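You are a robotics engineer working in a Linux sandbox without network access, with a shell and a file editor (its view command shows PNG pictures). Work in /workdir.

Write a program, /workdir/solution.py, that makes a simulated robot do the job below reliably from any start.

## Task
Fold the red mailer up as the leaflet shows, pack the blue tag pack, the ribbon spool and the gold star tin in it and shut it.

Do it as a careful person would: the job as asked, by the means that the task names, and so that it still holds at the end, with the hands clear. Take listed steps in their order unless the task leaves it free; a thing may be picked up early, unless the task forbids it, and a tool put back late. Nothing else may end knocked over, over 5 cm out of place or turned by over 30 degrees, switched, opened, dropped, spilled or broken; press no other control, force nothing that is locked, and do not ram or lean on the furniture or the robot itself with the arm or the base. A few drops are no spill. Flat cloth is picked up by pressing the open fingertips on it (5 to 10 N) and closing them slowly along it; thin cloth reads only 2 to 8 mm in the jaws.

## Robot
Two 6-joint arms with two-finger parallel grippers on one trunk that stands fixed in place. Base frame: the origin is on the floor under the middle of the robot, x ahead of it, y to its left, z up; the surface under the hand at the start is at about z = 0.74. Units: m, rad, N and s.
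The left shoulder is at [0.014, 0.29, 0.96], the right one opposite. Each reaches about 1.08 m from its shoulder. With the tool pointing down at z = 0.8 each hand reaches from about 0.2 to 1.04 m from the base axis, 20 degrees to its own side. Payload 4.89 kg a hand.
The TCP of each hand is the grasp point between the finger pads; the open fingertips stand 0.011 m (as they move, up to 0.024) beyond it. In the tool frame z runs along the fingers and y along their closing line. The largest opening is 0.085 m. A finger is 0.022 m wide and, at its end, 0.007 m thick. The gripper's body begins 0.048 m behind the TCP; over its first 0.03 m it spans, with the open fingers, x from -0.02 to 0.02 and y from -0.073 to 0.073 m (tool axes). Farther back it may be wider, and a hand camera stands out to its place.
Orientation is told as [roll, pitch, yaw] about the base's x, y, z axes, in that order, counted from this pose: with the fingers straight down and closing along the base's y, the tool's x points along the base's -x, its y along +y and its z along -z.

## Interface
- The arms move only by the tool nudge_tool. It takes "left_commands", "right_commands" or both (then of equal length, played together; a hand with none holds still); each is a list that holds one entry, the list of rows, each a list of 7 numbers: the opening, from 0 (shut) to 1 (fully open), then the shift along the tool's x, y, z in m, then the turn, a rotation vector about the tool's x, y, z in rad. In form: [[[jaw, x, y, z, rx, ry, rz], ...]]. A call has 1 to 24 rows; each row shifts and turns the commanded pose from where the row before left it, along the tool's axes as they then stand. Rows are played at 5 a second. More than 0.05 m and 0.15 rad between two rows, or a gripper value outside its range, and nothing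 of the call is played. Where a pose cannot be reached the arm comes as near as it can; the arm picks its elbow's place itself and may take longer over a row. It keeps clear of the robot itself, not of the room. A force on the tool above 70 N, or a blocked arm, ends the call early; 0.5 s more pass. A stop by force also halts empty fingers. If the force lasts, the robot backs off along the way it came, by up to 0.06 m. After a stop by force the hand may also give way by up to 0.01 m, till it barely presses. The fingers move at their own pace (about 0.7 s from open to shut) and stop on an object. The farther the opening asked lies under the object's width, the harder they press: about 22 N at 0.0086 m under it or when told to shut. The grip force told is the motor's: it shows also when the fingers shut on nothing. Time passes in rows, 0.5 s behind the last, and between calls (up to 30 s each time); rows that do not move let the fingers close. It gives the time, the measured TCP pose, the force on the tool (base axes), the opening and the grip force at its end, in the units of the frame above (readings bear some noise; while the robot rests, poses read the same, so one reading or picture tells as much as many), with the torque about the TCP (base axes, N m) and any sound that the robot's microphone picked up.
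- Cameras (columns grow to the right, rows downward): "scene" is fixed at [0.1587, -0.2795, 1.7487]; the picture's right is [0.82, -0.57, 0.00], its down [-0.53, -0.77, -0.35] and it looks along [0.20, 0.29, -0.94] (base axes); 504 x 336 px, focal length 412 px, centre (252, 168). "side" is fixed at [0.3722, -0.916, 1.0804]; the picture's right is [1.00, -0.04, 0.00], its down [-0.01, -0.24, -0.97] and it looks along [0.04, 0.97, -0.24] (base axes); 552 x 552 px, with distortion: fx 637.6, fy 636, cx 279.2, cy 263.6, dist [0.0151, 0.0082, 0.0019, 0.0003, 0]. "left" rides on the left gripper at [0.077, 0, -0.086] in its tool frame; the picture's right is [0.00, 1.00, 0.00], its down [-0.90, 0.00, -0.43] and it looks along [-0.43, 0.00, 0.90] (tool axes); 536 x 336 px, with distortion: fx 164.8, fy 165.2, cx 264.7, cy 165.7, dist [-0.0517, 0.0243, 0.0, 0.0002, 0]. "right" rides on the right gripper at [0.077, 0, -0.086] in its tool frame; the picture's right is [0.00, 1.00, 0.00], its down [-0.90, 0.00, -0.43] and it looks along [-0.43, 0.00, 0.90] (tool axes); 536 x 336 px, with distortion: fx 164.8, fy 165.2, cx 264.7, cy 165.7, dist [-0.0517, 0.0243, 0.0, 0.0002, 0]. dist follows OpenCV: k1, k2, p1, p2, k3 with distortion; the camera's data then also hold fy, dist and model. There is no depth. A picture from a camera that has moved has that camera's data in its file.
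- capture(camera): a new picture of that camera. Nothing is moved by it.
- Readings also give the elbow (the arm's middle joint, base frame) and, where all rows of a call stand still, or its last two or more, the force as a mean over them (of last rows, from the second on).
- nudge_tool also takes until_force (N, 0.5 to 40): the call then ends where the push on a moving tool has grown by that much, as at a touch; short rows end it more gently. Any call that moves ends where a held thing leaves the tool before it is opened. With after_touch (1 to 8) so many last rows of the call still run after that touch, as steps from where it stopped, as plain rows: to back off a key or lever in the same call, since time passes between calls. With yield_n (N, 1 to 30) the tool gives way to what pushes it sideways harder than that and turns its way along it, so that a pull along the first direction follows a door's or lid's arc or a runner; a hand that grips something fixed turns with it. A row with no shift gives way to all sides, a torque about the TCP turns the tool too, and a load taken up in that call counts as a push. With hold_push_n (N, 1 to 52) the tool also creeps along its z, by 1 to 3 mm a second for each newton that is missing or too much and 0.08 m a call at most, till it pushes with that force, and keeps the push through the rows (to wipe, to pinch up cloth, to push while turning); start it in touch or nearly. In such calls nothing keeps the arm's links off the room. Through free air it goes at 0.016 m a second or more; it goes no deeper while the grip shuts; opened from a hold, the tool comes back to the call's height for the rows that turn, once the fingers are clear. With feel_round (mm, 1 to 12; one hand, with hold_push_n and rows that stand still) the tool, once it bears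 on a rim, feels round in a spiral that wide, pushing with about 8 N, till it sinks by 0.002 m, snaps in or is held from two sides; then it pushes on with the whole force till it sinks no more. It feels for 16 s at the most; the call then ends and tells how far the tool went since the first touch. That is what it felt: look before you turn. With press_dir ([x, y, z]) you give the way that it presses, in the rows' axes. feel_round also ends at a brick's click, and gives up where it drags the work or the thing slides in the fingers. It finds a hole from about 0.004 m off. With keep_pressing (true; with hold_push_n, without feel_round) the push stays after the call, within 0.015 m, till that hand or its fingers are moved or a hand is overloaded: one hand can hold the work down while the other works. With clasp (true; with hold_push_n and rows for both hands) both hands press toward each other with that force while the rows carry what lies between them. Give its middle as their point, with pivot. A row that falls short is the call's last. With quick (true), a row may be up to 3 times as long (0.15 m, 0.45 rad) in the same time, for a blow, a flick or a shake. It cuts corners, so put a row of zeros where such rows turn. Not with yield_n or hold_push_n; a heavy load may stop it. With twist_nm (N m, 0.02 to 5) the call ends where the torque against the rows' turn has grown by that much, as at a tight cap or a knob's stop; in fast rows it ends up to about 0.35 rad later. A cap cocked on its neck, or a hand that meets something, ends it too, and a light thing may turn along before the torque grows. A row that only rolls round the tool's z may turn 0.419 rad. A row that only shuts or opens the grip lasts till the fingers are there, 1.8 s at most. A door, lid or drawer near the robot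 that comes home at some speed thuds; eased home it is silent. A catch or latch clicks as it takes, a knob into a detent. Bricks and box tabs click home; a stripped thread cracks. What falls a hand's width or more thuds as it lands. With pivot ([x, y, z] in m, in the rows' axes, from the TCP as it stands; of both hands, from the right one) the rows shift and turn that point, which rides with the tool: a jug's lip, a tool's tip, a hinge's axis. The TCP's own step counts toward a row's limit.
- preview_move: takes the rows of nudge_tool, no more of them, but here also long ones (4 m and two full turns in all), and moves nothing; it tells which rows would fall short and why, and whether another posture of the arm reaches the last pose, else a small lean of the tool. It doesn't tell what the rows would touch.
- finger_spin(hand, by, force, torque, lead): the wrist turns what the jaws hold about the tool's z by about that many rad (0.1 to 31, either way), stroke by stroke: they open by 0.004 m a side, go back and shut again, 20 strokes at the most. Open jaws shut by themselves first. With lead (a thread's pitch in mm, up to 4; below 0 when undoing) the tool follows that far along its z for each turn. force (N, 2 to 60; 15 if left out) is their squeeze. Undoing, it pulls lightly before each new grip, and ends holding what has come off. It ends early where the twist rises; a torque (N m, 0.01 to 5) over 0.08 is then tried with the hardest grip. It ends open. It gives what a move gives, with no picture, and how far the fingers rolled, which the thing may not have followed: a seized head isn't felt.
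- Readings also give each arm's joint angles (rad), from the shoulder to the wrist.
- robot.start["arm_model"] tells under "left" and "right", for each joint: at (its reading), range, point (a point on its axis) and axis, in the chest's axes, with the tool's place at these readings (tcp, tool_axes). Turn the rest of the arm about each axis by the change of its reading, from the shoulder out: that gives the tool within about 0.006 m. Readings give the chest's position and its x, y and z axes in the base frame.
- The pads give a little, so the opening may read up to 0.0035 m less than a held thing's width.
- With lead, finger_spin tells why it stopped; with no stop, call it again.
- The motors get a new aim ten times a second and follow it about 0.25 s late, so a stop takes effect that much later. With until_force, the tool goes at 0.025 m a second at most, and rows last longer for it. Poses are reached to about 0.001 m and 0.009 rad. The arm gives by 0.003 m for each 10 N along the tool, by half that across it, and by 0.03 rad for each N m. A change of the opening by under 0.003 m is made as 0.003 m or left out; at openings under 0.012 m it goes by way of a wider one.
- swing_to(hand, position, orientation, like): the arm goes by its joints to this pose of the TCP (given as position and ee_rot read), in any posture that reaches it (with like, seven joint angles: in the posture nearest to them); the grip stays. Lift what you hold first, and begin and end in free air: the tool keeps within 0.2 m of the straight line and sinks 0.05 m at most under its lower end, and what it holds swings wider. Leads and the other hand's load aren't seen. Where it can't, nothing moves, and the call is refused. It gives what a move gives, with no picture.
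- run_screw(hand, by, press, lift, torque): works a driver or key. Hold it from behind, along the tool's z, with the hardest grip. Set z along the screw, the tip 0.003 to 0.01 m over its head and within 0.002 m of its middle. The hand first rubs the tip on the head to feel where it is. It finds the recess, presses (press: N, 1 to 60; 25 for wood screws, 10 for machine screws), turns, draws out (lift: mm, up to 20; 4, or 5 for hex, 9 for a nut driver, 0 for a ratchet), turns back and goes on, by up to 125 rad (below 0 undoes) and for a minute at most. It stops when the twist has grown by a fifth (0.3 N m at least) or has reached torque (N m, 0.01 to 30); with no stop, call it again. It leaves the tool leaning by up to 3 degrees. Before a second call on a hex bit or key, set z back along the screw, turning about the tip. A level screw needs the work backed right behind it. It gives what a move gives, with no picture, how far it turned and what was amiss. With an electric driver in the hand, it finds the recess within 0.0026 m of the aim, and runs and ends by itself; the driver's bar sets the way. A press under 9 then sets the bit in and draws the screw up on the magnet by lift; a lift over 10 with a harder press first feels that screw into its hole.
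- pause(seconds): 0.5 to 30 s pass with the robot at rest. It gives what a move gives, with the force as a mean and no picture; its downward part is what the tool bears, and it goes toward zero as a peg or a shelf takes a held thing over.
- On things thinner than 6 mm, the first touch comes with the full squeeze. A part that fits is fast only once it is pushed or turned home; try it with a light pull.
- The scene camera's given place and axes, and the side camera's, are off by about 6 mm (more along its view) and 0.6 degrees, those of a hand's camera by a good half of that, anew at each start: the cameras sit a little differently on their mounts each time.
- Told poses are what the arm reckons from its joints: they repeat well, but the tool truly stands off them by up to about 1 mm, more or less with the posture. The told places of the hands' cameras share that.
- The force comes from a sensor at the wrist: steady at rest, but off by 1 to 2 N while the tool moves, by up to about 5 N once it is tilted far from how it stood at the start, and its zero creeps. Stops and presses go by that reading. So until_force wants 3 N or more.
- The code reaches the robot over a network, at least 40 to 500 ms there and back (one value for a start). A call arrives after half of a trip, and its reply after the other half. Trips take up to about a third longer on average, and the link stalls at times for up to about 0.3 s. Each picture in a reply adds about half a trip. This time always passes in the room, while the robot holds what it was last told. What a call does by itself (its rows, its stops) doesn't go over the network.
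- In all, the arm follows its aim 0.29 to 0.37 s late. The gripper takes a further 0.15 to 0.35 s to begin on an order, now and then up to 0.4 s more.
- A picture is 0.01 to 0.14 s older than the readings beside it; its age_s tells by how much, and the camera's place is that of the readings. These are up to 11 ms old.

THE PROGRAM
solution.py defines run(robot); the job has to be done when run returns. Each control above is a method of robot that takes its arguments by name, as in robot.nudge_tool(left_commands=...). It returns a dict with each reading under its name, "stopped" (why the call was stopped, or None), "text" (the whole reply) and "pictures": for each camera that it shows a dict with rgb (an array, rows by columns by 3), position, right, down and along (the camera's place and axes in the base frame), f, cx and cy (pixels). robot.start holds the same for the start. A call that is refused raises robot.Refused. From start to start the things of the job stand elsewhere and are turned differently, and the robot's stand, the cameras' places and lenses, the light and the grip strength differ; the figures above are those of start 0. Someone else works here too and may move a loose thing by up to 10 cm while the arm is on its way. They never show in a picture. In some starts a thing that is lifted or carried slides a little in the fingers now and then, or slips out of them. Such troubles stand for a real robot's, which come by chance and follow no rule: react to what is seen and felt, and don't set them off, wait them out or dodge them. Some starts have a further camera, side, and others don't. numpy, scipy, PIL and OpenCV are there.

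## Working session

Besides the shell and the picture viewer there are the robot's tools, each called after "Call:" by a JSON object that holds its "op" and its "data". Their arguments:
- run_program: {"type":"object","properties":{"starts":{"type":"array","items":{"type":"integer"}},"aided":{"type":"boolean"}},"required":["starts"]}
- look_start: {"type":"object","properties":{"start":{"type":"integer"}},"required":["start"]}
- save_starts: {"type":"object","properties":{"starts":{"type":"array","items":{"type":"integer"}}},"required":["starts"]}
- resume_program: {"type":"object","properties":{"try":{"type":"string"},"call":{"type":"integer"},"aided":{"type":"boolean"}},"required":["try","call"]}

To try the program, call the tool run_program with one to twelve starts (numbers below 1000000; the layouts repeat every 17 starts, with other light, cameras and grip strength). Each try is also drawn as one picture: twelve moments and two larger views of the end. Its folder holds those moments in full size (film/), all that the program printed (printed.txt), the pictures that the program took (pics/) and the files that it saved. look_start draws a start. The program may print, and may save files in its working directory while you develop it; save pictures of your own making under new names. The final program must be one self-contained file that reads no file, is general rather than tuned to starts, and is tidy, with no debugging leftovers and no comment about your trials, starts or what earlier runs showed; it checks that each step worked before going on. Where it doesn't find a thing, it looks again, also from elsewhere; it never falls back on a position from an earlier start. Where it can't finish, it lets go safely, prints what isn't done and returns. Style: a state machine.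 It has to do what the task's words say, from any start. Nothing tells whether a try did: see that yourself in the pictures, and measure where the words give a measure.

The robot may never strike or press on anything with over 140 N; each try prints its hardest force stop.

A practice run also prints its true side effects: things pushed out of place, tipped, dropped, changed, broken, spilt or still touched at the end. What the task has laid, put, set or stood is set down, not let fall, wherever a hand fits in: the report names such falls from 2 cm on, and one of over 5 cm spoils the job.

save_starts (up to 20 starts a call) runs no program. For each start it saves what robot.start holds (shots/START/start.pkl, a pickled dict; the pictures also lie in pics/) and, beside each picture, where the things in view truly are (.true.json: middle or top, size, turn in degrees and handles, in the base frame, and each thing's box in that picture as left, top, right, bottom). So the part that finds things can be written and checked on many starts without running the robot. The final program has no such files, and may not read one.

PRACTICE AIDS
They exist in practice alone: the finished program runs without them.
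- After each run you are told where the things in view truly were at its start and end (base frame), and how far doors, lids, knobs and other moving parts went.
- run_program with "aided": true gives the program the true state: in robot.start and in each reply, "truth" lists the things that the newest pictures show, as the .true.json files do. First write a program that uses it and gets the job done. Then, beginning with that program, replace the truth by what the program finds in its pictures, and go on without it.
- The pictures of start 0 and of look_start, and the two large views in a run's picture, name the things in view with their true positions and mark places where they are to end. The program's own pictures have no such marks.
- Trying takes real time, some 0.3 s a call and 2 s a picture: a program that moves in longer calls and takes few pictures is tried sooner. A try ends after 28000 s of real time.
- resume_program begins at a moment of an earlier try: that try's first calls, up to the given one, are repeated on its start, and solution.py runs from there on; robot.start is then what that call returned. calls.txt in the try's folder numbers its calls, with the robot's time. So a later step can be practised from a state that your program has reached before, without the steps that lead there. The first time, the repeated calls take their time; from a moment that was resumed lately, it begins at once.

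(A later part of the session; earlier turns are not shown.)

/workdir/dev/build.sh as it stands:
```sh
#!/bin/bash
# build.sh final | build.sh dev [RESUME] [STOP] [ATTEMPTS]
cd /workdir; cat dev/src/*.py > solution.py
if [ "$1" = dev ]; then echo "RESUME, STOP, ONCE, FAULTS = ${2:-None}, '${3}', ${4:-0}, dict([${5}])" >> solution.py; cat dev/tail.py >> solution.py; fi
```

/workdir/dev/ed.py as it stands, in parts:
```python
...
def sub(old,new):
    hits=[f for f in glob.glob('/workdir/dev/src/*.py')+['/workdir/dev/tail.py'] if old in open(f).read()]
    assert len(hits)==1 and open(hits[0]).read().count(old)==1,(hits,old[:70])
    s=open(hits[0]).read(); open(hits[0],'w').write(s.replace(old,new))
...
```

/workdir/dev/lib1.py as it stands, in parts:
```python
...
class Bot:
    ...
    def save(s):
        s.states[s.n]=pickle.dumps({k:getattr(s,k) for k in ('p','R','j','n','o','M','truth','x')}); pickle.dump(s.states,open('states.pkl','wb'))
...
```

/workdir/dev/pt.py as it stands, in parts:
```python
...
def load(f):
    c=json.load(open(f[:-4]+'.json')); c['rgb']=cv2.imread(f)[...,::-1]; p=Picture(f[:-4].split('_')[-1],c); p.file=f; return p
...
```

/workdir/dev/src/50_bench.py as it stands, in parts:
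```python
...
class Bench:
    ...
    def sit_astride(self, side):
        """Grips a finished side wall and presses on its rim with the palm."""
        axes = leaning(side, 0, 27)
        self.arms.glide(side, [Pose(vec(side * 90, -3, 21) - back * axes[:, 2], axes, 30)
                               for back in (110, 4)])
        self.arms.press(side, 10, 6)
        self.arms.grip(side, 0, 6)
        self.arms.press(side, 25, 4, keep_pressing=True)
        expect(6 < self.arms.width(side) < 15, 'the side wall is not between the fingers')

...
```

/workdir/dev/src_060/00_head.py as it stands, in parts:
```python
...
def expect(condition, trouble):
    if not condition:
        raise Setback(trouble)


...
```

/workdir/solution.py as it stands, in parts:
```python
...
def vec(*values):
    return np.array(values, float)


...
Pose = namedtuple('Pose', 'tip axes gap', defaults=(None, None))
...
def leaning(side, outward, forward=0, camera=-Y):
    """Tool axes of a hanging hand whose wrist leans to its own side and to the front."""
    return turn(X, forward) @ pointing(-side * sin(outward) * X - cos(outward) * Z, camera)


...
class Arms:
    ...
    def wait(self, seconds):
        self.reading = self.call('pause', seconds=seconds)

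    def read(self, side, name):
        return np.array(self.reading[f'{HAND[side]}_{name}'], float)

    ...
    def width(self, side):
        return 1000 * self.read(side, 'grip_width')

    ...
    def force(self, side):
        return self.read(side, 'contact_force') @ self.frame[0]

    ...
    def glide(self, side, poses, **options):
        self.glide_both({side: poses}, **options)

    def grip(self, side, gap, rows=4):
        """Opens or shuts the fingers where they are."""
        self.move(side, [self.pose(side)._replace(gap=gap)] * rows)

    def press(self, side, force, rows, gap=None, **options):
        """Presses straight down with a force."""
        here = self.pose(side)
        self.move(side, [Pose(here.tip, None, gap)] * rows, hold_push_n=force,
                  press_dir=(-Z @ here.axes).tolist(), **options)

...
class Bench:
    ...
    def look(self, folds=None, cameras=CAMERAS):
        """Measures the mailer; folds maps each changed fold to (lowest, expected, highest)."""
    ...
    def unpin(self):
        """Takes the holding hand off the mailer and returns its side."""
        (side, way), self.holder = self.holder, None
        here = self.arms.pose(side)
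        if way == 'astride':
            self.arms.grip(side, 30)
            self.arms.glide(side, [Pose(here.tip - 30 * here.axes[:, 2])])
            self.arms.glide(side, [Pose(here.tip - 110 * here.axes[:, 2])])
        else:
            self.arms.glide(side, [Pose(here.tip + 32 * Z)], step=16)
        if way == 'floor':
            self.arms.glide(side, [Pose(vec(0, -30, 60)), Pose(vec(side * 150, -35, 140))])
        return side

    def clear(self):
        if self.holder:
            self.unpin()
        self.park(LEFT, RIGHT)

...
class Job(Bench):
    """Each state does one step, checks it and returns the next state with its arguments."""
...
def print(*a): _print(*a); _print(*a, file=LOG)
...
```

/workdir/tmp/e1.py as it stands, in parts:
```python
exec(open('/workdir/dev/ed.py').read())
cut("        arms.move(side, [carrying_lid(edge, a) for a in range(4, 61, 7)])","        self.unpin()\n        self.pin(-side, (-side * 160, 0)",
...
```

Call:
{"op": "resume_program", "data": {"try": "062_start308", "call": 295, "aided": true}}

```text
start 308: the program ran to its end; ended at 647 s after 46 calls; force stops 2, the hardest at 85 N; side effects: none; picture: runs/063_start308/film.png
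truly, at the start (base frame, m): red mailer middle [0.338, 0.141, 0.741], turned -96.0 degrees; blue tag pack middle [0.492, -0.188, 0.756], turned -92.0 degrees; red mailer inside top [0.342, 0.141, 0.743], turned -96.0 degrees; ribbon spool middle [0.312, -0.181, 0.756], turned -92.0 degrees; gold star tin middle [0.402, -0.185, 0.756], turned -92.0 degrees; red mailer lid middle [0.531, 0.121, 0.741], turned to -0.0 degrees (shut 90.0, open 0.0); red mailer tuck flap middle [0.623, 0.112, 0.741], turned to -0.0 degrees (shut 90.0, open 0.0); red mailer left lid wing middle [0.543, 0.23, 0.741], turned to 0.0 degrees (shut 90.0, open 0.0); red mailer back wall middle [0.435, 0.131, 0.741], turned to -0.0 degrees (shut 90.0, open 0.0); red mailer right lid wing middle [0.52, 0.012, 0.741], turned to 0.0 degrees (shut 90.0, open 0.0); red mailer left back ear middle [0.446, 0.248, 0.741], turned to 0.0 degrees (shut 90.0, open 0.0); mailer leaflet middle [0.798, 0.071, 0.873], turned -94.0 degrees; red mailer right back ear middle [0.422, 0.014, 0.741], turned to 0.0 degrees (shut 90.0, open 0.0); goods board middle [0.402, -0.185, 0.744], turned -92.0 degrees; red mailer left outer wall middle [0.351, 0.271, 0.741], turned to 0.0 degrees (shut 90.0, open 0.0); red mailer right outer wall middle [0.324, 0.012, 0.741], turned to 0.0 degrees (shut 90.0, open 0.0)
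truly, at the end (base frame, m): red mailer middle [0.518, 0.198, 0.741], turned -95.0 degrees; blue tag pack middle [0.543, 0.237, 0.751], turned -4.0 degrees; red mailer inside top [0.522, 0.197, 0.743], turned -95.0 degrees; ribbon spool middle [0.549, 0.172, 0.751], turned -91.0 degrees; gold star tin middle [0.498, 0.182, 0.751], turned -91.0 degrees; red mailer left lid wing middle [0.563, 0.277, 0.876], turned to 87.6 degrees (shut 90.0, open 0.0); red mailer right lid wing middle [0.548, 0.116, 0.876], turned to 96.6 degrees (shut 90.0, open 0.0); red mailer right wall top middle [0.509, 0.108, 0.814], turned to 92.3 degrees (shut 90.0, open 0.0); red mailer left wall top middle [0.526, 0.288, 0.814], turned to 92.9 degrees (shut 90.0, open 0.0); red mailer right front ear middle [0.476, 0.111, 0.777], turned to 89.6 degrees (shut 90.0, open 0.0); red mailer left front ear middle [0.492, 0.291, 0.777], turned to 89.6 degrees (shut 90.0, open 0.0); red mailer right outer wall middle [0.509, 0.105, 0.778], turned to 89.6 degrees (shut 90.0, open 0.0); red mailer left outer wall middle [0.526, 0.291, 0.778], turned to 89.6 degrees (shut 90.0, open 0.0); red mailer tuck flap middle [0.577, 0.192, 0.966], turned to 15.8 degrees (shut 90.0, open 0.0); red mailer right inner wall middle [0.51, 0.112, 0.778], turned to 87.2 degrees (shut 90.0, open 0.0); red mailer left inner wall middle [0.526, 0.284, 0.778], turned to 86.5 degrees (shut 90.0, open 0.0)
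truly, parts that move: red mailer lid turns from 90 (shut) to 0 (open) degrees: -0 at the start, -4.4 to 8.9 on the way, -1.2 at the end; red mailer tuck flap turns from 90 (shut) to 0 (open) degrees: -0 at the start, -6.9 to 79.6 on the way, 15.8 at the end; red mailer left lid wing turns from 90 (shut) to 0 (open) degrees: 0 at the start, 0 to 164.8 on the way, 87.6 at the end; red mailer back wall turns from 90 (shut) to 0 (open) degrees: -0 at the start, -0 to 161.5 on the way, 89 at the end; red mailer right lid wing turns from 90 (shut) to 0 (open) degrees: 0 at the start, 0 to 166.8 on the way, 96.6 at the end; red mailer left back ear turns from 90 (shut) to 0 (open) degrees: 0 at the start, -75 to 151.2 on the way, 89.5 at the end; red mailer right back ear turns from 90 (shut) to 0 (open) degrees: 0 at the start, -75 to 153.1 on the way, 89.5 at the end; red mailer left outer wall turns from 90 (shut) to 0 (open) degrees: 0 at the start, 0 to 90.4 on the way, 89.6 at the end
fold wing right
keep 16 10 6 8 8 8 8 9 z 776.2
pressed [ 2.9 -0.5  9.5] [-89.7  -5.1  16.5]
after press 9 9 z 777.7
gripped 3 2 z 777.0
preload 5.8 11 3 10 10 z 776.0
preload 3.7 19 17 9 3 z 775.7
bend flap
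The mailer is folded, packed and shut.
```

```bash
cd /workdir && grep -E "fold_wing|saw|unpin|>>" runs/063*/log.txt | cut -c1-150 | tail -22
```

```text
#301 _fw:1744 t586 l(-90.8,-6.0,15.5) F(3,2,10) w9.2 g36.6 r(170.1,-44.3,199.7) >> pack(-47,6,13 tilt1) spool(18,30,12 tilt1)
#302 _fw:1744 t586 l(-90.6,-6.1,13.6) F(1,2,6) w9.2 g37.0 r(170.1,-44.0,200.0) stopped (left hand): the force on the tool passed its limit at 84 N (th
#308 unpin:877 t595 l(-90.7,-5.6,15.8) F(2,2,11) w29.9 g0.0 >> pack(-44,9,11)
#309 unpin:878 t596 l(-90.8,-18.7,41.0) w29.9 g0.1 
#310 unpin:879 t598 l(-90.6,-55.4,114.2) F(3,0,2) w29.9 g0.0 >> tk=16
#315 _fw:1750 t607 l(-89.7,-5.2,15.8) F(3,3,6) w9.7 g36.6 >> pack(-42,8,11) spool(20,28,11)
#317 _fw:1750 t609 l(-89.9,-5.5,15.1) F(2,2,2) w9.2 g36.6 r(170.1,-44.3,200.1) >> x=524 tin(17,-28,11)
#318 _fw:1753 t610 l(-89.4,-5.2,14.4) F(4,14,37) w9.7 g36.5 >> Lw=94
#319 _fw:1753 t612 l(-89.1,-6.2,15.5) F(4,3,11) w9.2 g36.4 r(170.2,-44.0,200.0) F(-0,2,-0) >> pack(-41,11,13 tilt1) spool(21,27,13 tilt1)
#320 _fw:1753 t613 l(-89.1,-7.3,13.7) F(3,2,3) w9.2 g36.8 r(170.2,-44.1,200.1) stopped (left hand): the force on the tool passed its limit at 85 N (th
#324 _fw:1753 t618 l(-88.5,-7.5,13.6) F(2,1,19) w9.2 g36.1 r(170.2,-44.3,200.1) >> lid=-2
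#327 _fw:1753 t621 l(-88.9,-8.4,13.3) F(2,4,3) w9.2 g36.9 r(169.8,-44.5,200.5) >> Lw=93
   saw x=522(-0.1) y=199(+0.5) yaw=-95(-0.4) B=88(-0.6) tk=12(-3.8) F=89(-1.0) agree 0.86
#330 fold_wing:1529 t624 r(132.2,88.6,124.9) >> Rbe=90 Lw=91 x=520 tin(19,-20,12)
#331 fold_wing:1531 t628 r(39.6,44.1,125.1) >> lid=-4 Rw=165 x=522 pack(-43,22,12 tilt1)
#332 fold_wing:1533 t634 l(-89.7,-2.9,14.0) F(1,3,1) w9.7 g36.8 r(39.3,44.0,125.3) >> Rw=167 x=519 pack(-42,19,12) spool(22,30,12)
#333 fold_wing:1534 t636 r(136.5,-12.5,174.6) >> lid=-3 Rw=97 Lw=86 tin(19,-23,13 tilt1)
#335 unpin:877 t642 l(-89.1,-1.3,15.3) F(4,-5,18) w29.9 g0.0 >> Lw=88 pack(-40,18,11) spool(24,29,11) tin(19,-22,11)
#336 unpin:878 t643 l(-89.7,-13.2,37.3) F(3,0,2) w29.9 g0.1 >> lid=-1
#337 unpin:879 t644 l(-90.2,-48.0,105.1) F(3,-0,2) w29.9 g0.1 
#338 park:862 t647 l(-170.3,-49.4,200.4) >> Rfe=90 Ro=90
   saw x=518(+0.5) y=198(+0.4) yaw=-95(-0.3) B=89(-0.4) tk=14(-1.3) F=87(-2.6) Rw=97(+0.6) agree 0.91
```

```bash
cd /workdir && grep -H "sit_astride:922" runs/062*/log.txt | awk '{print substr($1,15,3),$NF}' | tr '\n' ' '
dev/build.sh dev "(62,295,308)" 'bend_flap' 1 ''
cat >> solution.py <<'E'

def _fw(self, side):
    arms, h = self.arms, -side
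    def watch(tag, n=7):
        out = []
        for _ in range(n):
            arms.wait(0.5); out.append(f"{arms.force(h)[2]:.0f}/{1000 * arms.read(h, 'position')[2] - 770:.1f}" + '!' * bool(arms.reading['stopped']))
        print(tag, f"w{arms.width(h):.1f} g{float(arms.read(h, 'grasp_force')):.0f}", *out)
    self.clear()
    for gap, push, lean in ((30, 25, 27), (11, 25, 27), (9, 25, 27), (7, 25, 27), (0, 0, 27), (0, 12, 27), (0, 25, 27)):
        self.look()
        axes = leaning(h, 0, lean)
        try:
            arms.glide(h, [Pose(vec(h * 90, -3, 21) - back * axes[:, 2], axes, 30) for back in (110, 4)])
            if push: arms.press(h, 10, 6)
            arms.grip(h, gap, 6)
            if push: arms.press(h, push, 4, keep_pressing=True)
            watch(f'gap {gap} push {push}')
        except Setback as s: print(gap, push, s)
        self.holder = h, 'astride'
        self.clear()
    return None
Job.fold_wing = _fw
E
```

```text
300 g25.8 300 g25.8 301 g29.6 301 g29.7 302 g33.9 302 g33.8 303 g22.1 303 g21.9 304 g41.9 304 g41.4 306 g34.9 306 g34.4 307 g23.6 307 g23.4 308 g37.2 308 g36.8 308 g37.0 308 g36.9 308 g37.2 309 g24.0 309 g24.3 
```

Call:
{"op": "resume_program", "data": {"try": "062_start308", "call": 295, "aided": true}}

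```text
start 308: the program ran to its end; ended at 746 s after 125 calls; force stops 1, the hardest at 85 N; side effects: none; picture: runs/064_start308/film.png
truly, at the start (base frame, m): red mailer middle [0.338, 0.141, 0.741], turned -96.0 degrees; blue tag pack middle [0.492, -0.188, 0.756], turned -92.0 degrees; red mailer inside top [0.342, 0.141, 0.743], turned -96.0 degrees; ribbon spool middle [0.312, -0.181, 0.756], turned -92.0 degrees; gold star tin middle [0.402, -0.185, 0.756], turned -92.0 degrees; red mailer lid middle [0.531, 0.121, 0.741], turned to -0.0 degrees (shut 90.0, open 0.0); red mailer tuck flap middle [0.623, 0.112, 0.741], turned to -0.0 degrees (shut 90.0, open 0.0); red mailer left lid wing middle [0.543, 0.23, 0.741], turned to 0.0 degrees (shut 90.0, open 0.0); red mailer back wall middle [0.435, 0.131, 0.741], turned to -0.0 degrees (shut 90.0, open 0.0); red mailer right lid wing middle [0.52, 0.012, 0.741], turned to 0.0 degrees (shut 90.0, open 0.0); red mailer left back ear middle [0.446, 0.248, 0.741], turned to 0.0 degrees (shut 90.0, open 0.0); mailer leaflet middle [0.798, 0.071, 0.873], turned -94.0 degrees; red mailer right back ear middle [0.422, 0.014, 0.741], turned to 0.0 degrees (shut 90.0, open 0.0); goods board middle [0.402, -0.185, 0.744], turned -92.0 degrees; red mailer left outer wall middle [0.351, 0.271, 0.741], turned to 0.0 degrees (shut 90.0, open 0.0); red mailer right outer wall middle [0.324, 0.012, 0.741], turned to 0.0 degrees (shut 90.0, open 0.0)
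truly, at the end (base frame, m): red mailer middle [0.518, 0.202, 0.741], turned -93.0 degrees; blue tag pack middle [0.528, 0.243, 0.751], turned 2.0 degrees; red mailer inside top [0.522, 0.202, 0.743], turned -93.0 degrees; ribbon spool middle [0.548, 0.182, 0.751], turned -92.0 degrees; gold star tin middle [0.489, 0.187, 0.751], turned -88.0 degrees; red mailer left lid wing middle [0.558, 0.28, 0.875], turned to 94.0 degrees (shut 90.0, open 0.0); red mailer right lid wing middle [0.574, 0.089, 0.875], turned to 0.1 degrees (shut 90.0, open 0.0); red mailer left wall top middle [0.523, 0.292, 0.814], turned to 92.5 degrees (shut 90.0, open 0.0); red mailer right wall top middle [0.512, 0.112, 0.814], turned to 92.6 degrees (shut 90.0, open 0.0); red mailer left outer wall middle [0.524, 0.295, 0.778], turned to 89.6 degrees (shut 90.0, open 0.0); red mailer right outer wall middle [0.512, 0.109, 0.778], turned to 89.6 degrees (shut 90.0, open 0.0); red mailer tuck flap middle [0.574, 0.199, 0.966], turned to 15.8 degrees (shut 90.0, open 0.0); red mailer left inner wall middle [0.523, 0.288, 0.778], turned to 86.9 degrees (shut 90.0, open 0.0); red mailer right inner wall middle [0.513, 0.116, 0.778], turned to 86.8 degrees (shut 90.0, open 0.0); red mailer left back ear middle [0.557, 0.29, 0.777], turned to 89.6 degrees (shut 90.0, open 0.0); red mailer lid middle [0.581, 0.198, 0.874], turned to -1.0 degrees (shut 90.0, open 0.0)
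truly, parts that move: red mailer lid turns from 90 (shut) to 0 (open) degrees: -0 at the start, -1 to -0 on the way, -1 at the end; red mailer tuck flap turns from 90 (shut) to 0 (open) degrees: -0 at the start, -0 to 15.8 on the way, 15.8 at the end; red mailer left lid wing turns from 90 (shut) to 0 (open) degrees: 0 at the start, 0 to 95.8 on the way, 94 at the end; red mailer back wall turns from 90 (shut) to 0 (open) degrees: -0 at the start, -0 to 89.8 on the way, 89.8 at the end; red mailer right lid wing turns from 90 (shut) to 0 (open) degrees: 0 at the start, 0 to 0.1 on the way, 0.1 at the end; red mailer left back ear turns from 90 (shut) to 0 (open) degrees: 0 at the start, 0 to 89.6 on the way, 89.6 at the end; red mailer right back ear turns from 90 (shut) to 0 (open) degrees: 0 at the start, 0 to 0 on the way, 0 at the end; red mailer left outer wall turns from 90 (shut) to 0 (open) degrees: 0 at the start, 0 to 90 on the way, 89.6 at the end
fold wing right
gap 30 push 25 w30.8 g1 24/7.6 24/7.6 24/7.6 24/7.6 24/7.6 24/7.6 24/7.6
gap 11 push 25 w11.5 g0 24/6.9 24/6.9 24/6.9 24/6.9 25/6.9 24/6.9 24/6.9
gap 9 push 25 w9.9 g0 26/7.1 26/7.1 26/7.1 26/7.1 26/7.1 26/7.1 26/7.1
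gap 7 push 25 w9.7 g6 24/7.7 24/7.7 24/7.7 25/7.7 25/7.7 24/7.7 25/7.7
gap 0 push 0 w9.7 g37 3/15.2 6/15.2 4/15.2 3/15.3 3/15.2 3/15.3 3/15.2
gap 0 push 12 w9.2 g36 25/7.5 2/7.7 33/7.3 8/8.2 2/6.6 2/6.6 26/6.9
gap 0 push 25 w9.2 g37 12/6.4! 11/6.6 3/6.3 3/7.2 8/6.7 3/6.7 2/6.4
The mailer is folded, packed and shut.
```

```bash
cd /workdir && python3 - <<'E'
exec(open('/workdir/dev/ed.py').read())
sub('''        """Grips a finished side wall and presses on its rim with the palm."""''','''        """Grips a finished side wall lightly and presses on its rim with the palm."""''')
sub("""        arms.grip(side, 0, 6)
        arms.press(side, 25, 4, keep_pressing=True)
""","""        arms.grip(side, 6, 6)
        arms.press(side, 25, 4, keep_pressing=True)
""")
sub("expect(6 < self.arms.width(side) < 15, 'the side","expect(7.5 < arms.width(side) < 15, 'the side")
sub("""        axes = leaning(side, 0, 27)
        self.arms.glide(side, [Pose(vec(side * 90, -3, 21) - back * axes[:, 2], axes, 30)
                               for back in (110, 4)])
        self.arms.press(side, 10, 6)
        self.arms.grip""","""XX""") if False else None
E
grep -n -A10 "def sit_astride" dev/src/50_bench.py; cat dev/ed.py
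```

```text
92:    def sit_astride(self, side):
93-        """Grips a finished side wall lightly and presses on its rim with the palm."""
94-        axes = leaning(side, 0, 27)
95-        self.arms.glide(side, [Pose(vec(side * 90, -3, 21) - back * axes[:, 2], axes, 30)
96-                               for back in (110, 4)])
97-        self.arms.press(side, 10, 6)
98-        self.arms.grip(side, 0, 6)
99-        self.arms.press(side, 25, 4, keep_pressing=True)
100-        expect(6 < self.arms.width(side) < 15, 'the side wall is not between the fingers')
101-
102-    def touch_table(self, side, edge, gap):
import glob
def sub(old,new):
    hits=[f for f in glob.glob('/workdir/dev/src/*.py')+['/workdir/dev/tail.py'] if old in open(f).read()]
    assert len(hits)==1 and open(hits[0]).read().count(old)==1,(hits,old[:70])
    s=open(hits[0]).read(); open(hits[0],'w').write(s.replace(old,new))
def cut(a,b,new):
    hits=[f for f in glob.glob('/workdir/dev/src/*.py') if a in open(f).read()]; assert len(hits)==1,(hits,a)
    s=open(hits[0]).read(); assert s.count(a)==1,a; i=s.index(a); j=s.index(b,i) if b else len(s); open(hits[0],'w').write(s[:i]+new+s[j:])Traceback (most recent call last):
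  File "<stdin>", line 3, in <module>
  File "<string>", line 4, in sub
AssertionError: ([], '        arms.grip(side, 0, 6)\n        arms.press(side, 25, 4, keep_pre')
```

```bash
cd /workdir && python3 - <<'E'
exec(open('/workdir/dev/ed.py').read())
sub("        self.arms.grip(side, 0, 6)\n        self.arms.press(side, 25, 4","        self.arms.grip(side, 6, 6)\n        self.arms.press(side, 25, 4")
sub("expect(6 < self.arms.width(side) < 15","expect(7.5 < self.arms.width(side) < 15")
E
grep -n -A9 "def sit_astride" dev/src/50_bench.py; dev/build.sh dev "(62,276,308)" 'bend_flap' 0 ''; grep "=== ('fold_wing', -1\|=== ('pack', 'ribbon" runs/062_start30[13]/log.txt
```

```text
92:    def sit_astride(self, side):
93-        """Grips a finished side wall lightly and presses on its rim with the palm."""
94-        axes = leaning(side, 0, 27)
95-        self.arms.glide(side, [Pose(vec(side * 90, -3, 21) - back * axes[:, 2], axes, 30)
96-                               for back in (110, 4)])
97-        self.arms.press(side, 10, 6)
98-        self.arms.grip(side, 6, 6)
99-        self.arms.press(side, 25, 4, keep_pressing=True)
100-        expect(7.5 < self.arms.width(side) < 15, 'the side wall is not between the fingers')
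101-
runs/062_start301/log.txt:=== ('pack', 'ribbon spool') after call 231
runs/062_start301/log.txt:=== ('pack', 'ribbon spool') after call 254
runs/062_start301/log.txt:=== ('fold_wing', -1) after call 282
runs/062_start303/log.txt:=== ('pack', 'ribbon spool') after call 231
runs/062_start303/log.txt:=== ('fold_wing', -1) after call 277
```

Call:
{"op": "resume_program", "data": {"try": "062_start308", "call": 276, "aided": true}}

```text
start 308: the program ran to its end; ended at 609 s after 37 calls; force stops 0; side effects: none; picture: runs/065_start308/film.png
truly, at the start (base frame, m): red mailer middle [0.338, 0.141, 0.741], turned -96.0 degrees; blue tag pack middle [0.492, -0.188, 0.756], turned -92.0 degrees; red mailer inside top [0.342, 0.141, 0.743], turned -96.0 degrees; ribbon spool middle [0.312, -0.181, 0.756], turned -92.0 degrees; gold star tin middle [0.402, -0.185, 0.756], turned -92.0 degrees; red mailer lid middle [0.531, 0.121, 0.741], turned to -0.0 degrees (shut 90.0, open 0.0); red mailer tuck flap middle [0.623, 0.112, 0.741], turned to -0.0 degrees (shut 90.0, open 0.0); red mailer left lid wing middle [0.543, 0.23, 0.741], turned to 0.0 degrees (shut 90.0, open 0.0); red mailer back wall middle [0.435, 0.131, 0.741], turned to -0.0 degrees (shut 90.0, open 0.0); red mailer right lid wing middle [0.52, 0.012, 0.741], turned to 0.0 degrees (shut 90.0, open 0.0); red mailer left back ear middle [0.446, 0.248, 0.741], turned to 0.0 degrees (shut 90.0, open 0.0); mailer leaflet middle [0.798, 0.071, 0.873], turned -94.0 degrees; red mailer right back ear middle [0.422, 0.014, 0.741], turned to 0.0 degrees (shut 90.0, open 0.0); goods board middle [0.402, -0.185, 0.744], turned -92.0 degrees; red mailer left outer wall middle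 [0.351, 0.271, 0.741], turned to 0.0 degrees (shut 90.0, open 0.0); red mailer right outer wall middle [0.324, 0.012, 0.741], turned to 0.0 degrees (shut 90.0, open 0.0)
truly, at the end (base frame, m): red mailer middle [0.526, 0.198, 0.741], turned -94.0 degrees; blue tag pack middle [0.534, 0.241, 0.751], turned -3.0 degrees; red mailer inside top [0.53, 0.198, 0.743], turned -94.0 degrees; ribbon spool middle [0.554, 0.179, 0.751], turned -93.0 degrees; gold star tin middle [0.5, 0.184, 0.751], turned -88.0 degrees; red mailer right lid wing middle [0.558, 0.117, 0.876], turned to 97.6 degrees (shut 90.0, open 0.0); red mailer left lid wing middle [0.57, 0.274, 0.876], turned to 97.4 degrees (shut 90.0, open 0.0); red mailer right wall top middle [0.519, 0.109, 0.814], turned to 92.2 degrees (shut 90.0, open 0.0); red mailer left wall top middle [0.533, 0.288, 0.814], turned to 91.0 degrees (shut 90.0, open 0.0); red mailer right front ear middle [0.485, 0.111, 0.777], turned to 89.5 degrees (shut 90.0, open 0.0); red mailer left front ear middle [0.499, 0.291, 0.777], turned to 89.5 degrees (shut 90.0, open 0.0); red mailer right outer wall middle [0.519, 0.105, 0.778], turned to 89.6 degrees (shut 90.0, open 0.0); red mailer left outer wall middle [0.533, 0.292, 0.778], turned to 89.6 degrees (shut 90.0, open 0.0); red mailer tuck flap middle [0.585, 0.194, 0.966], turned to 15.8 degrees (shut 90.0, open 0.0); red mailer right inner wall middle [0.519, 0.112, 0.778], turned to 87.3 degrees (shut 90.0, open 0.0); red mailer left inner wall middle [0.533, 0.285, 0.778], turned to 88.4 degrees (shut 90.0, open 0.0)
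truly, parts that move: red mailer lid turns from 90 (shut) to 0 (open) degrees: -0 at the start, -3.5 to 8.9 on the way, -1.3 at the end; red mailer tuck flap turns from 90 (shut) to 0 (open) degrees: -0 at the start, -6.9 to 79.6 on the way, 15.8 at the end; red mailer left lid wing turns from 90 (shut) to 0 (open) degrees: 0 at the start, 0 to 166.9 on the way, 97.4 at the end; red mailer back wall turns from 90 (shut) to 0 (open) degrees: -0 at the start, -0 to 161.5 on the way, 89.1 at the end; red mailer right lid wing turns from 90 (shut) to 0 (open) degrees: 0 at the start, 0 to 167.8 on the way, 97.6 at the end; red mailer left back ear turns from 90 (shut) to 0 (open) degrees: 0 at the start, -75 to 151.2 on the way, 89.5 at the end; red mailer right back ear turns from 90 (shut) to 0 (open) degrees: 0 at the start, -75 to 153.1 on the way, 89.5 at the end; red mailer left outer wall turns from 90 (shut) to 0 (open) degrees: 0 at the start, 0 to 90.4 on the way, 89.6 at the end
fold wing left
fold wing right
bend flap
The mailer is folded, packed and shut.
```

```bash
cd /workdir && grep -E "fold_wing|saw|astride|>>" $(ls -d runs/0*_start308 | tail -1)/log.txt | cut -c1-150 | tail -26
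```

```text
#277 park:862 t539 r(169.8,-50.3,200.2) >> tk=16 Rfe=90 Ro=90 Rt=93 Ri=86 Lfe=90 Lo=90 Lt=94 Li=86 x=531 y=198 yaw=-94 pack(-48,5,11) spool(18,29,11) 
#278 sit_astride:919 t542 r(90.9,-5.2,23.6) w29.9 g0.0 >> F=89 B=89 Rbe=90
#279 sit_astride:921 t544 r(90.0,-5.6,15.8) F(0,-0,10) w29.9 g0.0 
#280 sit_astride:922 t546 r(90.2,-5.6,15.1) F(0,0,8) w9.7 g10.0 
#281 sit_astride:923 t548 r(90.0,-5.4,15.1) F(3,-1,25) w9.7 g10.9 
   saw x=531(-0.4) y=199(+1.2) yaw=-94(+0.2) B=89(-0.0) tk=16(-0.2) F=88(-1.0) agree 0.94
#284 fold_wing:1529 t551 l(-131.6,87.5,125.3) F(-3,1,0) >> Lbe=90
#285 fold_wing:1531 t555 l(-39.4,44.5,125.0) F(-3,-1,2) >> lid=-4 Lw=167
#286 fold_wing:1533 t560 l(-39.3,44.6,125.0) F(-3,-1,2) r(90.5,-4.7,15.0) F(2,-1,24) w9.7 g10.2 
#287 fold_wing:1534 t563 l(-135.7,-12.2,174.7) F(-2,1,1) >> lid=-1 Lw=98
#290 unpin:878 t569 r(92.1,-18.0,30.1) w29.7 g0.1 >> x=528 tin(18,-26,11)
   saw x=529(+1.1) y=199(+0.6) yaw=-94(-0.4) B=89(-0.2) tk=15(-0.5) F=87(-2.6) Lw=98(+0.4) agree 0.91
=== ('fold_wing', 1) after call 295
#296 sit_astride:919 t576 l(-89.6,-7.1,23.8) F(3,0,2) w30.4 g0.0 
#297 sit_astride:921 t578 l(-89.7,-6.1,23.1) F(2,-1,10) w30.4 g0.1 
#298 sit_astride:922 t581 l(-89.7,-6.6,21.0) F(3,-0,5) w9.7 g12.5 >> pack(-52,5,11)
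#299 sit_astride:923 t582 l(-89.7,-6.3,18.7) F(3,-1,19) w9.7 g12.8 
   saw x=529(+0.9) y=199(+1.3) yaw=-95(-0.5) B=89(-0.2) tk=14(-1.9) F=89(-0.8) agree 0.90
#302 fold_wing:1529 t586 r(131.0,88.6,125.0) 
#303 fold_wing:1531 t590 r(39.2,44.6,124.8) >> lid=-3 Rw=168 Li=88 spool(19,29,11)
#304 fold_wing:1533 t596 l(-88.9,-5.4,16.6) F(4,-0,25) w9.7 g12.6 r(39.2,44.6,124.8) 
#305 fold_wing:1534 t599 r(136.0,-11.9,174.4) >> lid=-1 Rw=98
#306 park:862 t601 r(169.6,-50.0,200.8) >> Lt=92
#307 unpin:877 t603 l(-88.8,-6.7,15.8) F(3,-1,26) w29.7 g0.1 >> pack(-41,5,11)
#308 unpin:878 t605 l(-89.6,-19.9,34.6) F(3,-0,3) w29.7 g0.0 >> x=526 pack(-42,2,11) spool(18,27,11) tin(18,-28,11)
   saw x=527(+0.8) y=199(+1.0) yaw=-94(-0.5) B=89(-0.6) tk=15(-1.0) F=88(-2.0) Rw=98(+0.2) agree 0.90
```

```bash
cd /workdir && python3 - <<'E'
exec(open('/workdir/dev/ed.py').read())
sub("""        self.arms.glide(side, [Pose(vec(side * 90, -3, 21) - back * axes[:, 2], axes, 30)
                               for back in (110, 4)])
""","""        self.arms.glide(side, [Pose(vec(side * 90, -3, 21) - back * axes[:, 2], axes, gap)
                               for back, gap in ((110, 30), (45, 30), (25, 16), (4, 16))])
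""")
sub("""            self.arms.grip(side, 30)
            self.arms.glide(side, [Pose(here.tip - 30 * here.axes[:, 2])])
            self.arms.glide(side, [Pose(here.tip - 110 * here.axes[:, 2])])
""","""            self.arms.grip(side, 16)
            self.arms.glide(side, [Pose(here.tip - 30 * here.axes[:, 2])])
            self.arms.glide(side, [Pose(here.tip - 110 * here.axes[:, 2], None, 30)])
""")
E
dev/build.sh dev "(62,231,301)" 'pack gold star tin' 0 ''; echo "SPOOL.bite = 12" >> solution.py
```

```text
(no output)
```

Call:
{"op": "resume_program", "data": {"try": "062_start301", "call": 231, "aided": true}}

```text
start 301: the program ran to its end; ended at 724 s after 288 calls; force stops 3, the hardest at 101 N; side effects: ribbon spool was dropped, not set down; ribbon spool was let fall 8 cm into its place; picture: runs/066_start301/film.png
truly, at the start (base frame, m): red mailer middle [0.319, 0.172, 0.741], turned -79.0 degrees; blue tag pack middle [0.492, -0.225, 0.756], turned -92.0 degrees; red mailer inside top [0.322, 0.173, 0.743], turned -79.0 degrees; ribbon spool middle [0.312, -0.219, 0.756], turned -92.0 degrees; gold star tin middle [0.402, -0.222, 0.756], turned -92.0 degrees; red mailer tuck flap middle [0.6, 0.228, 0.741], turned to -0.0 degrees (shut 90.0, open 0.0); red mailer lid middle [0.509, 0.21, 0.741], turned to 0.0 degrees (shut 90.0, open 0.0); red mailer left lid wing middle [0.488, 0.318, 0.741], turned to 0.0 degrees (shut 90.0, open 0.0); red mailer right lid wing middle [0.531, 0.103, 0.741], turned to 0.0 degrees (shut 90.0, open 0.0); mailer leaflet middle [0.853, 0.051, 0.873], turned -88.0 degrees; red mailer back wall middle [0.415, 0.191, 0.741], turned to -0.0 degrees (shut 90.0, open 0.0);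 goods board middle [0.402, -0.222, 0.744], turned -92.0 degrees; red mailer left back ear middle [0.39, 0.307, 0.741], turned to 0.0 degrees (shut 90.0, open 0.0); red mailer right back ear middle [0.436, 0.076, 0.741], turned to 0.0 degrees (shut 90.0, open 0.0); red mailer left outer wall middle [0.293, 0.3, 0.741], turned to 0.0 degrees (shut 90.0, open 0.0); red mailer right outer wall middle [0.344, 0.045, 0.741], turned to 0.0 degrees (shut 90.0, open 0.0)
truly, at the end (base frame, m): red mailer middle [0.583, 0.136, 0.741], turned -93.0 degrees; blue tag pack middle [0.591, 0.18, 0.751], turned -4.0 degrees; red mailer inside top [0.587, 0.135, 0.743], turned -93.0 degrees; ribbon spool middle [0.592, 0.141, 0.761], turned 76.0 degrees; gold star tin middle [0.402, -0.222, 0.756], turned -92.0 degrees; red mailer left lid wing middle [0.652, 0.241, 0.875], turned to 0.0 degrees (shut 90.0, open 0.0); red mailer right lid wing middle [0.64, 0.023, 0.875], turned to 0.1 degrees (shut 90.0, open 0.0); red mailer left wall top middle [0.588, 0.226, 0.814], turned to 93.6 degrees (shut 90.0, open 0.0); red mailer right wall top middle [0.578, 0.045, 0.814], turned to 93.8 degrees (shut 90.0, open 0.0); red mailer right front ear middle [0.544, 0.047, 0.777], turned to 89.5 degrees (shut 90.0, open 0.0); red mailer left front ear middle [0.554, 0.227, 0.777], turned to 89.5 degrees (shut 90.0, open 0.0); red mailer left outer wall middle [0.588, 0.229, 0.778], turned to 89.6 degrees (shut 90.0, open 0.0); red mailer right outer wall middle [0.578, 0.042, 0.778], turned to 89.6 degrees (shut 90.0, open 0.0); red mailer tuck flap middle [0.637, 0.132, 0.966], turned to 17.0 degrees (shut 90.0, open 0.0); red mailer left inner wall middle [0.588, 0.222, 0.778], turned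 to 85.8 degrees (shut 90.0, open 0.0); red mailer right inner wall middle [0.578, 0.049, 0.778], turned to 85.7 degrees (shut 90.0, open 0.0)
truly, parts that move: red mailer tuck flap turns from 90 (shut) to 0 (open) degrees: -0 at the start, -6.3 to 80.3 on the way, 17 at the end; red mailer lid turns from 90 (shut) to 0 (open) degrees: 0 at the start, 0 to 8.5 on the way, 0 at the end; red mailer left lid wing turns from 90 (shut) to 0 (open) degrees: 0 at the start, 0 to 0 on the way, 0 at the end; red mailer right lid wing turns from 90 (shut) to 0 (open) degrees: 0 at the start, 0 to 0.1 on the way, 0.1 at the end; red mailer back wall turns from 90 (shut) to 0 (open) degrees: -0 at the start, -0 to 161.4 on the way, 89.3 at the end; red mailer left back ear turns from 90 (shut) to 0 (open) degrees: 0 at the start, -74.6 to 152.3 on the way, 89.5 at the end; red mailer right back ear turns from 90 (shut) to 0 (open) degrees: 0 at the start, -74.6 to 152.6 on the way, 89.5 at the end; red mailer left outer wall turns from 90 (shut) to 0 (open) degrees: 0 at the start, 0 to 90.4 on the way, 89.6 at the end
pack ribbon spool
  setback: stopped in row 14 (right hand): the held thing left the tool; the commanded pose is now the measured one
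pack ribbon spool
  setback: stopped in row 11 (right hand): the force on the tool passed its limit at 70 N (the readings are from after the stop); the commanded pose is now the measured one
pack ribbon spool
  setback: stopped in row 9 (right hand): the force on the tool passed its limit at 70 N (the readings are from after the stop); the commanded pose is now the measured one
pack ribbon spool
  setback: the ribbon spool is out of reach
pack ribbon spool
  setback: the ribbon spool is not in sight
pack ribbon spool
  setback: the ribbon spool is out of reach
pack ribbon spool
  setback: the ribbon spool is out of reach
pack ribbon spool
  setback: stopped in row 19 (right hand): the force on the tool passed its limit at 101 N (the readings are from after the stop); the commanded pose is now the measured one
Not done: "pack ribbon spool" and the steps after it.
```

```bash
cd /workdir && grep -E "close_on|pick|set_down|>>" $(ls -d runs/0*_start301 | tail -1)/log.txt | cut -c1-150 | tail -12
```

```text
#232 park:862 t456 r(170.2,-50.6,200.2) >> tk=17 Rfe=90 Ro=90 Rt=94 Ri=86 Lfe=90 Lo=90 Lt=94 Li=86 x=583 y=136 yaw=-93 pack(-45,6,11) spool(368,-249,1
#237 look_for:1384 t459 r(399.8,-20.4,200.9) w85.1 g0.1 >> F=89 B=89 Lbe=90
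#245 pick:1474 t466 r(369.4,-250.2,34.2) w67.3 g0.0 
#246 pick:1475 t469 r(369.1,-249.8,10.8) F(-0,-0,3) w67.3 g0.0 TOUCH 
#247 pick:1481 t470 r(369.9,-250.7,13.9) w67.3 g0.0 
#248 close_on:1492 t473 r(369.5,-250.5,15.9) w53.6 g29.2 
#249 pick:1484 t475 r(369.0,-249.6,108.3) w53.6 g28.7 >> spool(370,-248,108)
#250 set_down:1514 t478 r(16.6,-4.9,110.1) w42.9 g0.0 LEFT >> Rbe=90 spool(-12,9,23 tilt152)
#251 put_back:987 t480 l(-169.0,-48.5,200.2) r(16.6,-4.9,110.1) w42.9 g0.1 >> spool(-8,9,21 tilt156)
```

```bash
cd /workdir
python3 - <<'E'
from PIL import Image
import glob,json
out=[]
for run,k in (('066_start301',None),('062_start301',None)):
    for f in sorted(glob.glob(f'runs/{run}/pics/*_right.json')):
        d=json.load(open(f)); p=d['position']
        if abs(p[1]-0.136)<0.02 and p[2]<1.0 and p[0]<0.52: out.append(f[:-4]+'png')
print(out)
sel=[out[0]]+[f for f in out if '062' in f][-3:]
W=Image.new('RGB',(1600,380))
for i,f in enumerate(sel): W.paste(Image.open(f).crop((168,100,368,290)).resize((400,380),Image.LANCZOS),(400*i,0))
W.save('/tmp/pk.png')
E
```

```text
['runs/066_start301/pics/271_right.png', 'runs/066_start301/pics/300_right.png', 'runs/066_start301/pics/314_right.png', 'runs/066_start301/pics/328_right.png', 'runs/066_start301/pics/389_right.png', 'runs/066_start301/pics/424_right.png', 'runs/066_start301/pics/485_right.png', 'runs/066_start301/pics/546_right.png', 'runs/062_start301/pics/258_right.png', 'runs/062_start301/pics/260_right.png', 'runs/062_start301/pics/266_right.png', 'runs/062_start301/pics/295_right.png', 'runs/062_start301/pics/318_right.png']
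```

View /tmp/pk.png

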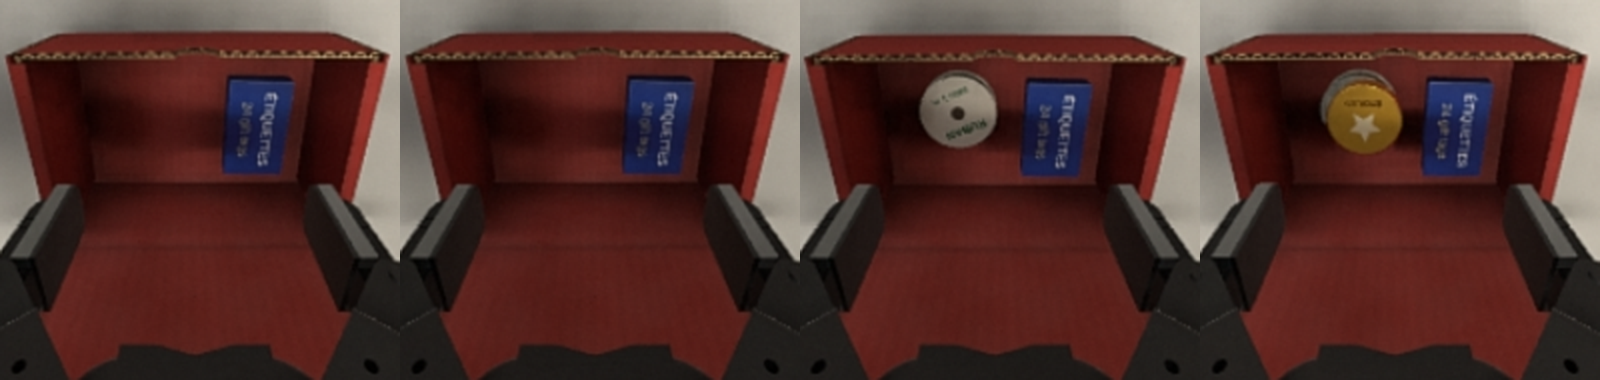

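```bash
cd /workdir && python3 - <<'E'
from PIL import Image
W=Image.new('RGB',(800,380))
for i,n in enumerate((300,546)): W.paste(Image.open(f'runs/066_start301/pics/{n}_right.png').crop((168,100,368,290)).resize((400,380),Image.LANCZOS),(400*i,0))
W.save('/tmp/pk2.png')
E
sed -n '1,40p' dev/ds.py; grep -n "setback" -B3 runs/066_start301/log.txt | cut -c1-140 | sed -n '5,14p'
```

```text
# dataset of (picture, truth) from aided runs and start shots
exec(open('/workdir/dev/pt.py').read())
import os,re
def dataset(pats):
    out=[]
    for pat in pats:
      for r in sorted(glob.glob(f'/workdir/runs/{pat}')):
        ts=sorted(glob.glob(r+'/truth_*.pkl'),key=lambda f:int(re.findall(r'\d+',f)[-1]))
        fs=sorted(glob.glob(r+'/pics/*.png'),key=lambda f:int(os.path.basename(f).split('_')[0]))[-len(ts):] if ts else []
        for f,t in zip(fs,ts):
            cam,tr=pickle.load(open(t,'rb'))
            if not f.endswith(cam+'.png'): print('mismatch',r); break
            out.append((f,tr,int(re.findall(r'\d+',t)[-1])))
    return out
def starts(): return [(f'/workdir/shots/{n}/pics/000_{c}.png',truth(n),0) for n in range(17) for c in('scene','left','right')]
--
35-   fit white err [-122. -673.   -5.] 
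36-#264 preview every row is in reach
37-#265 approach:1397 t495 r(646.5,-83.5,145.8) w85.1 g0.0 stopped in row 11 (right hand): the force on the tool passed its limit at 70 N (t
38:  setback: stopped in row 11 (right hand): the force on the tool passed its limit at 70 N (the readings are from after the stop); the com
--
51-   fit white err [ -28.6 -857.4   -5. ] 
52-#278 preview every row is in reach
53-#279 approach:1397 t512 r(620.4,-76.0,169.5) F(-3,-2,1) w84.7 g0.1 stopped in row 9 (right hand): the force on the tool passed its limit 
54:  setback: stopped in row 9 (right hand): the force on the tool passed its limit at 70 N (the readings are from after the stop); the comm
```

View /tmp/pk2.png

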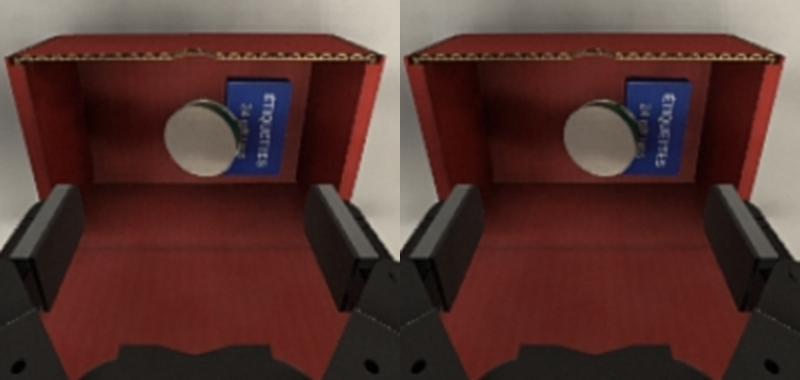

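```bash
cd /workdir && grep -E "find|fit|look_for|approach|find_packed" runs/066_start301/log.txt | cut -c1-120 | sed -n '8,30p'; grep -E "101 N" -B4 runs/066_start301/log.txt | cut -c1-120 | head -6
```

```text
   find white score 0.07 err [ 73. 122.] ['right']
   fit white err [ 78.2 135.4 -10. ] 
#261 look_for:1384 t491 r(367.5,-180.4,199.2) w85.1 g0.1 
   find white score 0.10 err [-137. -661.] ['right', 'scene']
   fit white err [-122. -673.   -5.] 
#265 approach:1397 t495 r(646.5,-83.5,145.8) w85.1 g0.0 stopped in row 11 (right hand): the force on the tool passed its
#272 find_packed:1347 t505 r(-0.2,-19.9,135.0) w84.7 g0.1 
   find white score 0.05 err [ 73. 122.] ['right']
   fit white err [ 75.5 134.3 -10. ] 
#275 look_for:1384 t508 r(400.5,-89.0,199.7) w84.7 g0.0 
   find white score 0.13 err [ -10. -851.] ['right', 'scene']
   fit white err [ -28.6 -857.4   -5. ] 
#279 approach:1397 t512 r(620.4,-76.0,169.5) F(-3,-2,1) w84.7 g0.1 stopped in row 9 (right hand): the force on the tool 
#286 find_packed:1347 t522 r(0.1,-20.3,134.6) w84.7 g0.1 
   find white score 0.08 err [ 73. 122.] ['right']
   fit white err [ 76.7 133.6 -10. ] 
#289 look_for:1384 t525 r(400.0,-20.1,199.6) w84.7 g0.0 
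   find white score 0.04 err [  80. -581.] ['right', 'scene']
#294 look_for:1384 t531 r(330.0,-119.9,199.6) w85.1 g0.0 
   find white score 0.10 err [ -17. -844.] ['right', 'scene']
#299 look_for:1384 t536 l(-329.8,-120.7,199.8) w84.7 g0.0 
   find white score 0.05 err [-20.   2.] ['left', 'scene']
#304 look_for:1384 t542 r(0.7,-169.7,200.3) w85.1 g0.0 
#512 look_for:1384 t710 r(330.6,-120.1,200.7) w85.1 g0.0 
   find white score 0.11 err [ -17. -844.] ['right', 'scene']
   fit white err [ -27.9 -855.5   -5. ] 
#515 preview every row is in reach
#516 approach:1397 t716 r(840.9,-24.4,135.7) F(2,-0,1) w85.1 g0.0 stopped in row 19 (right hand): the force on the tool 
  setback: stopped in row 19 (right hand): the force on the tool passed its limit at 101 N (the readings are from after 
```

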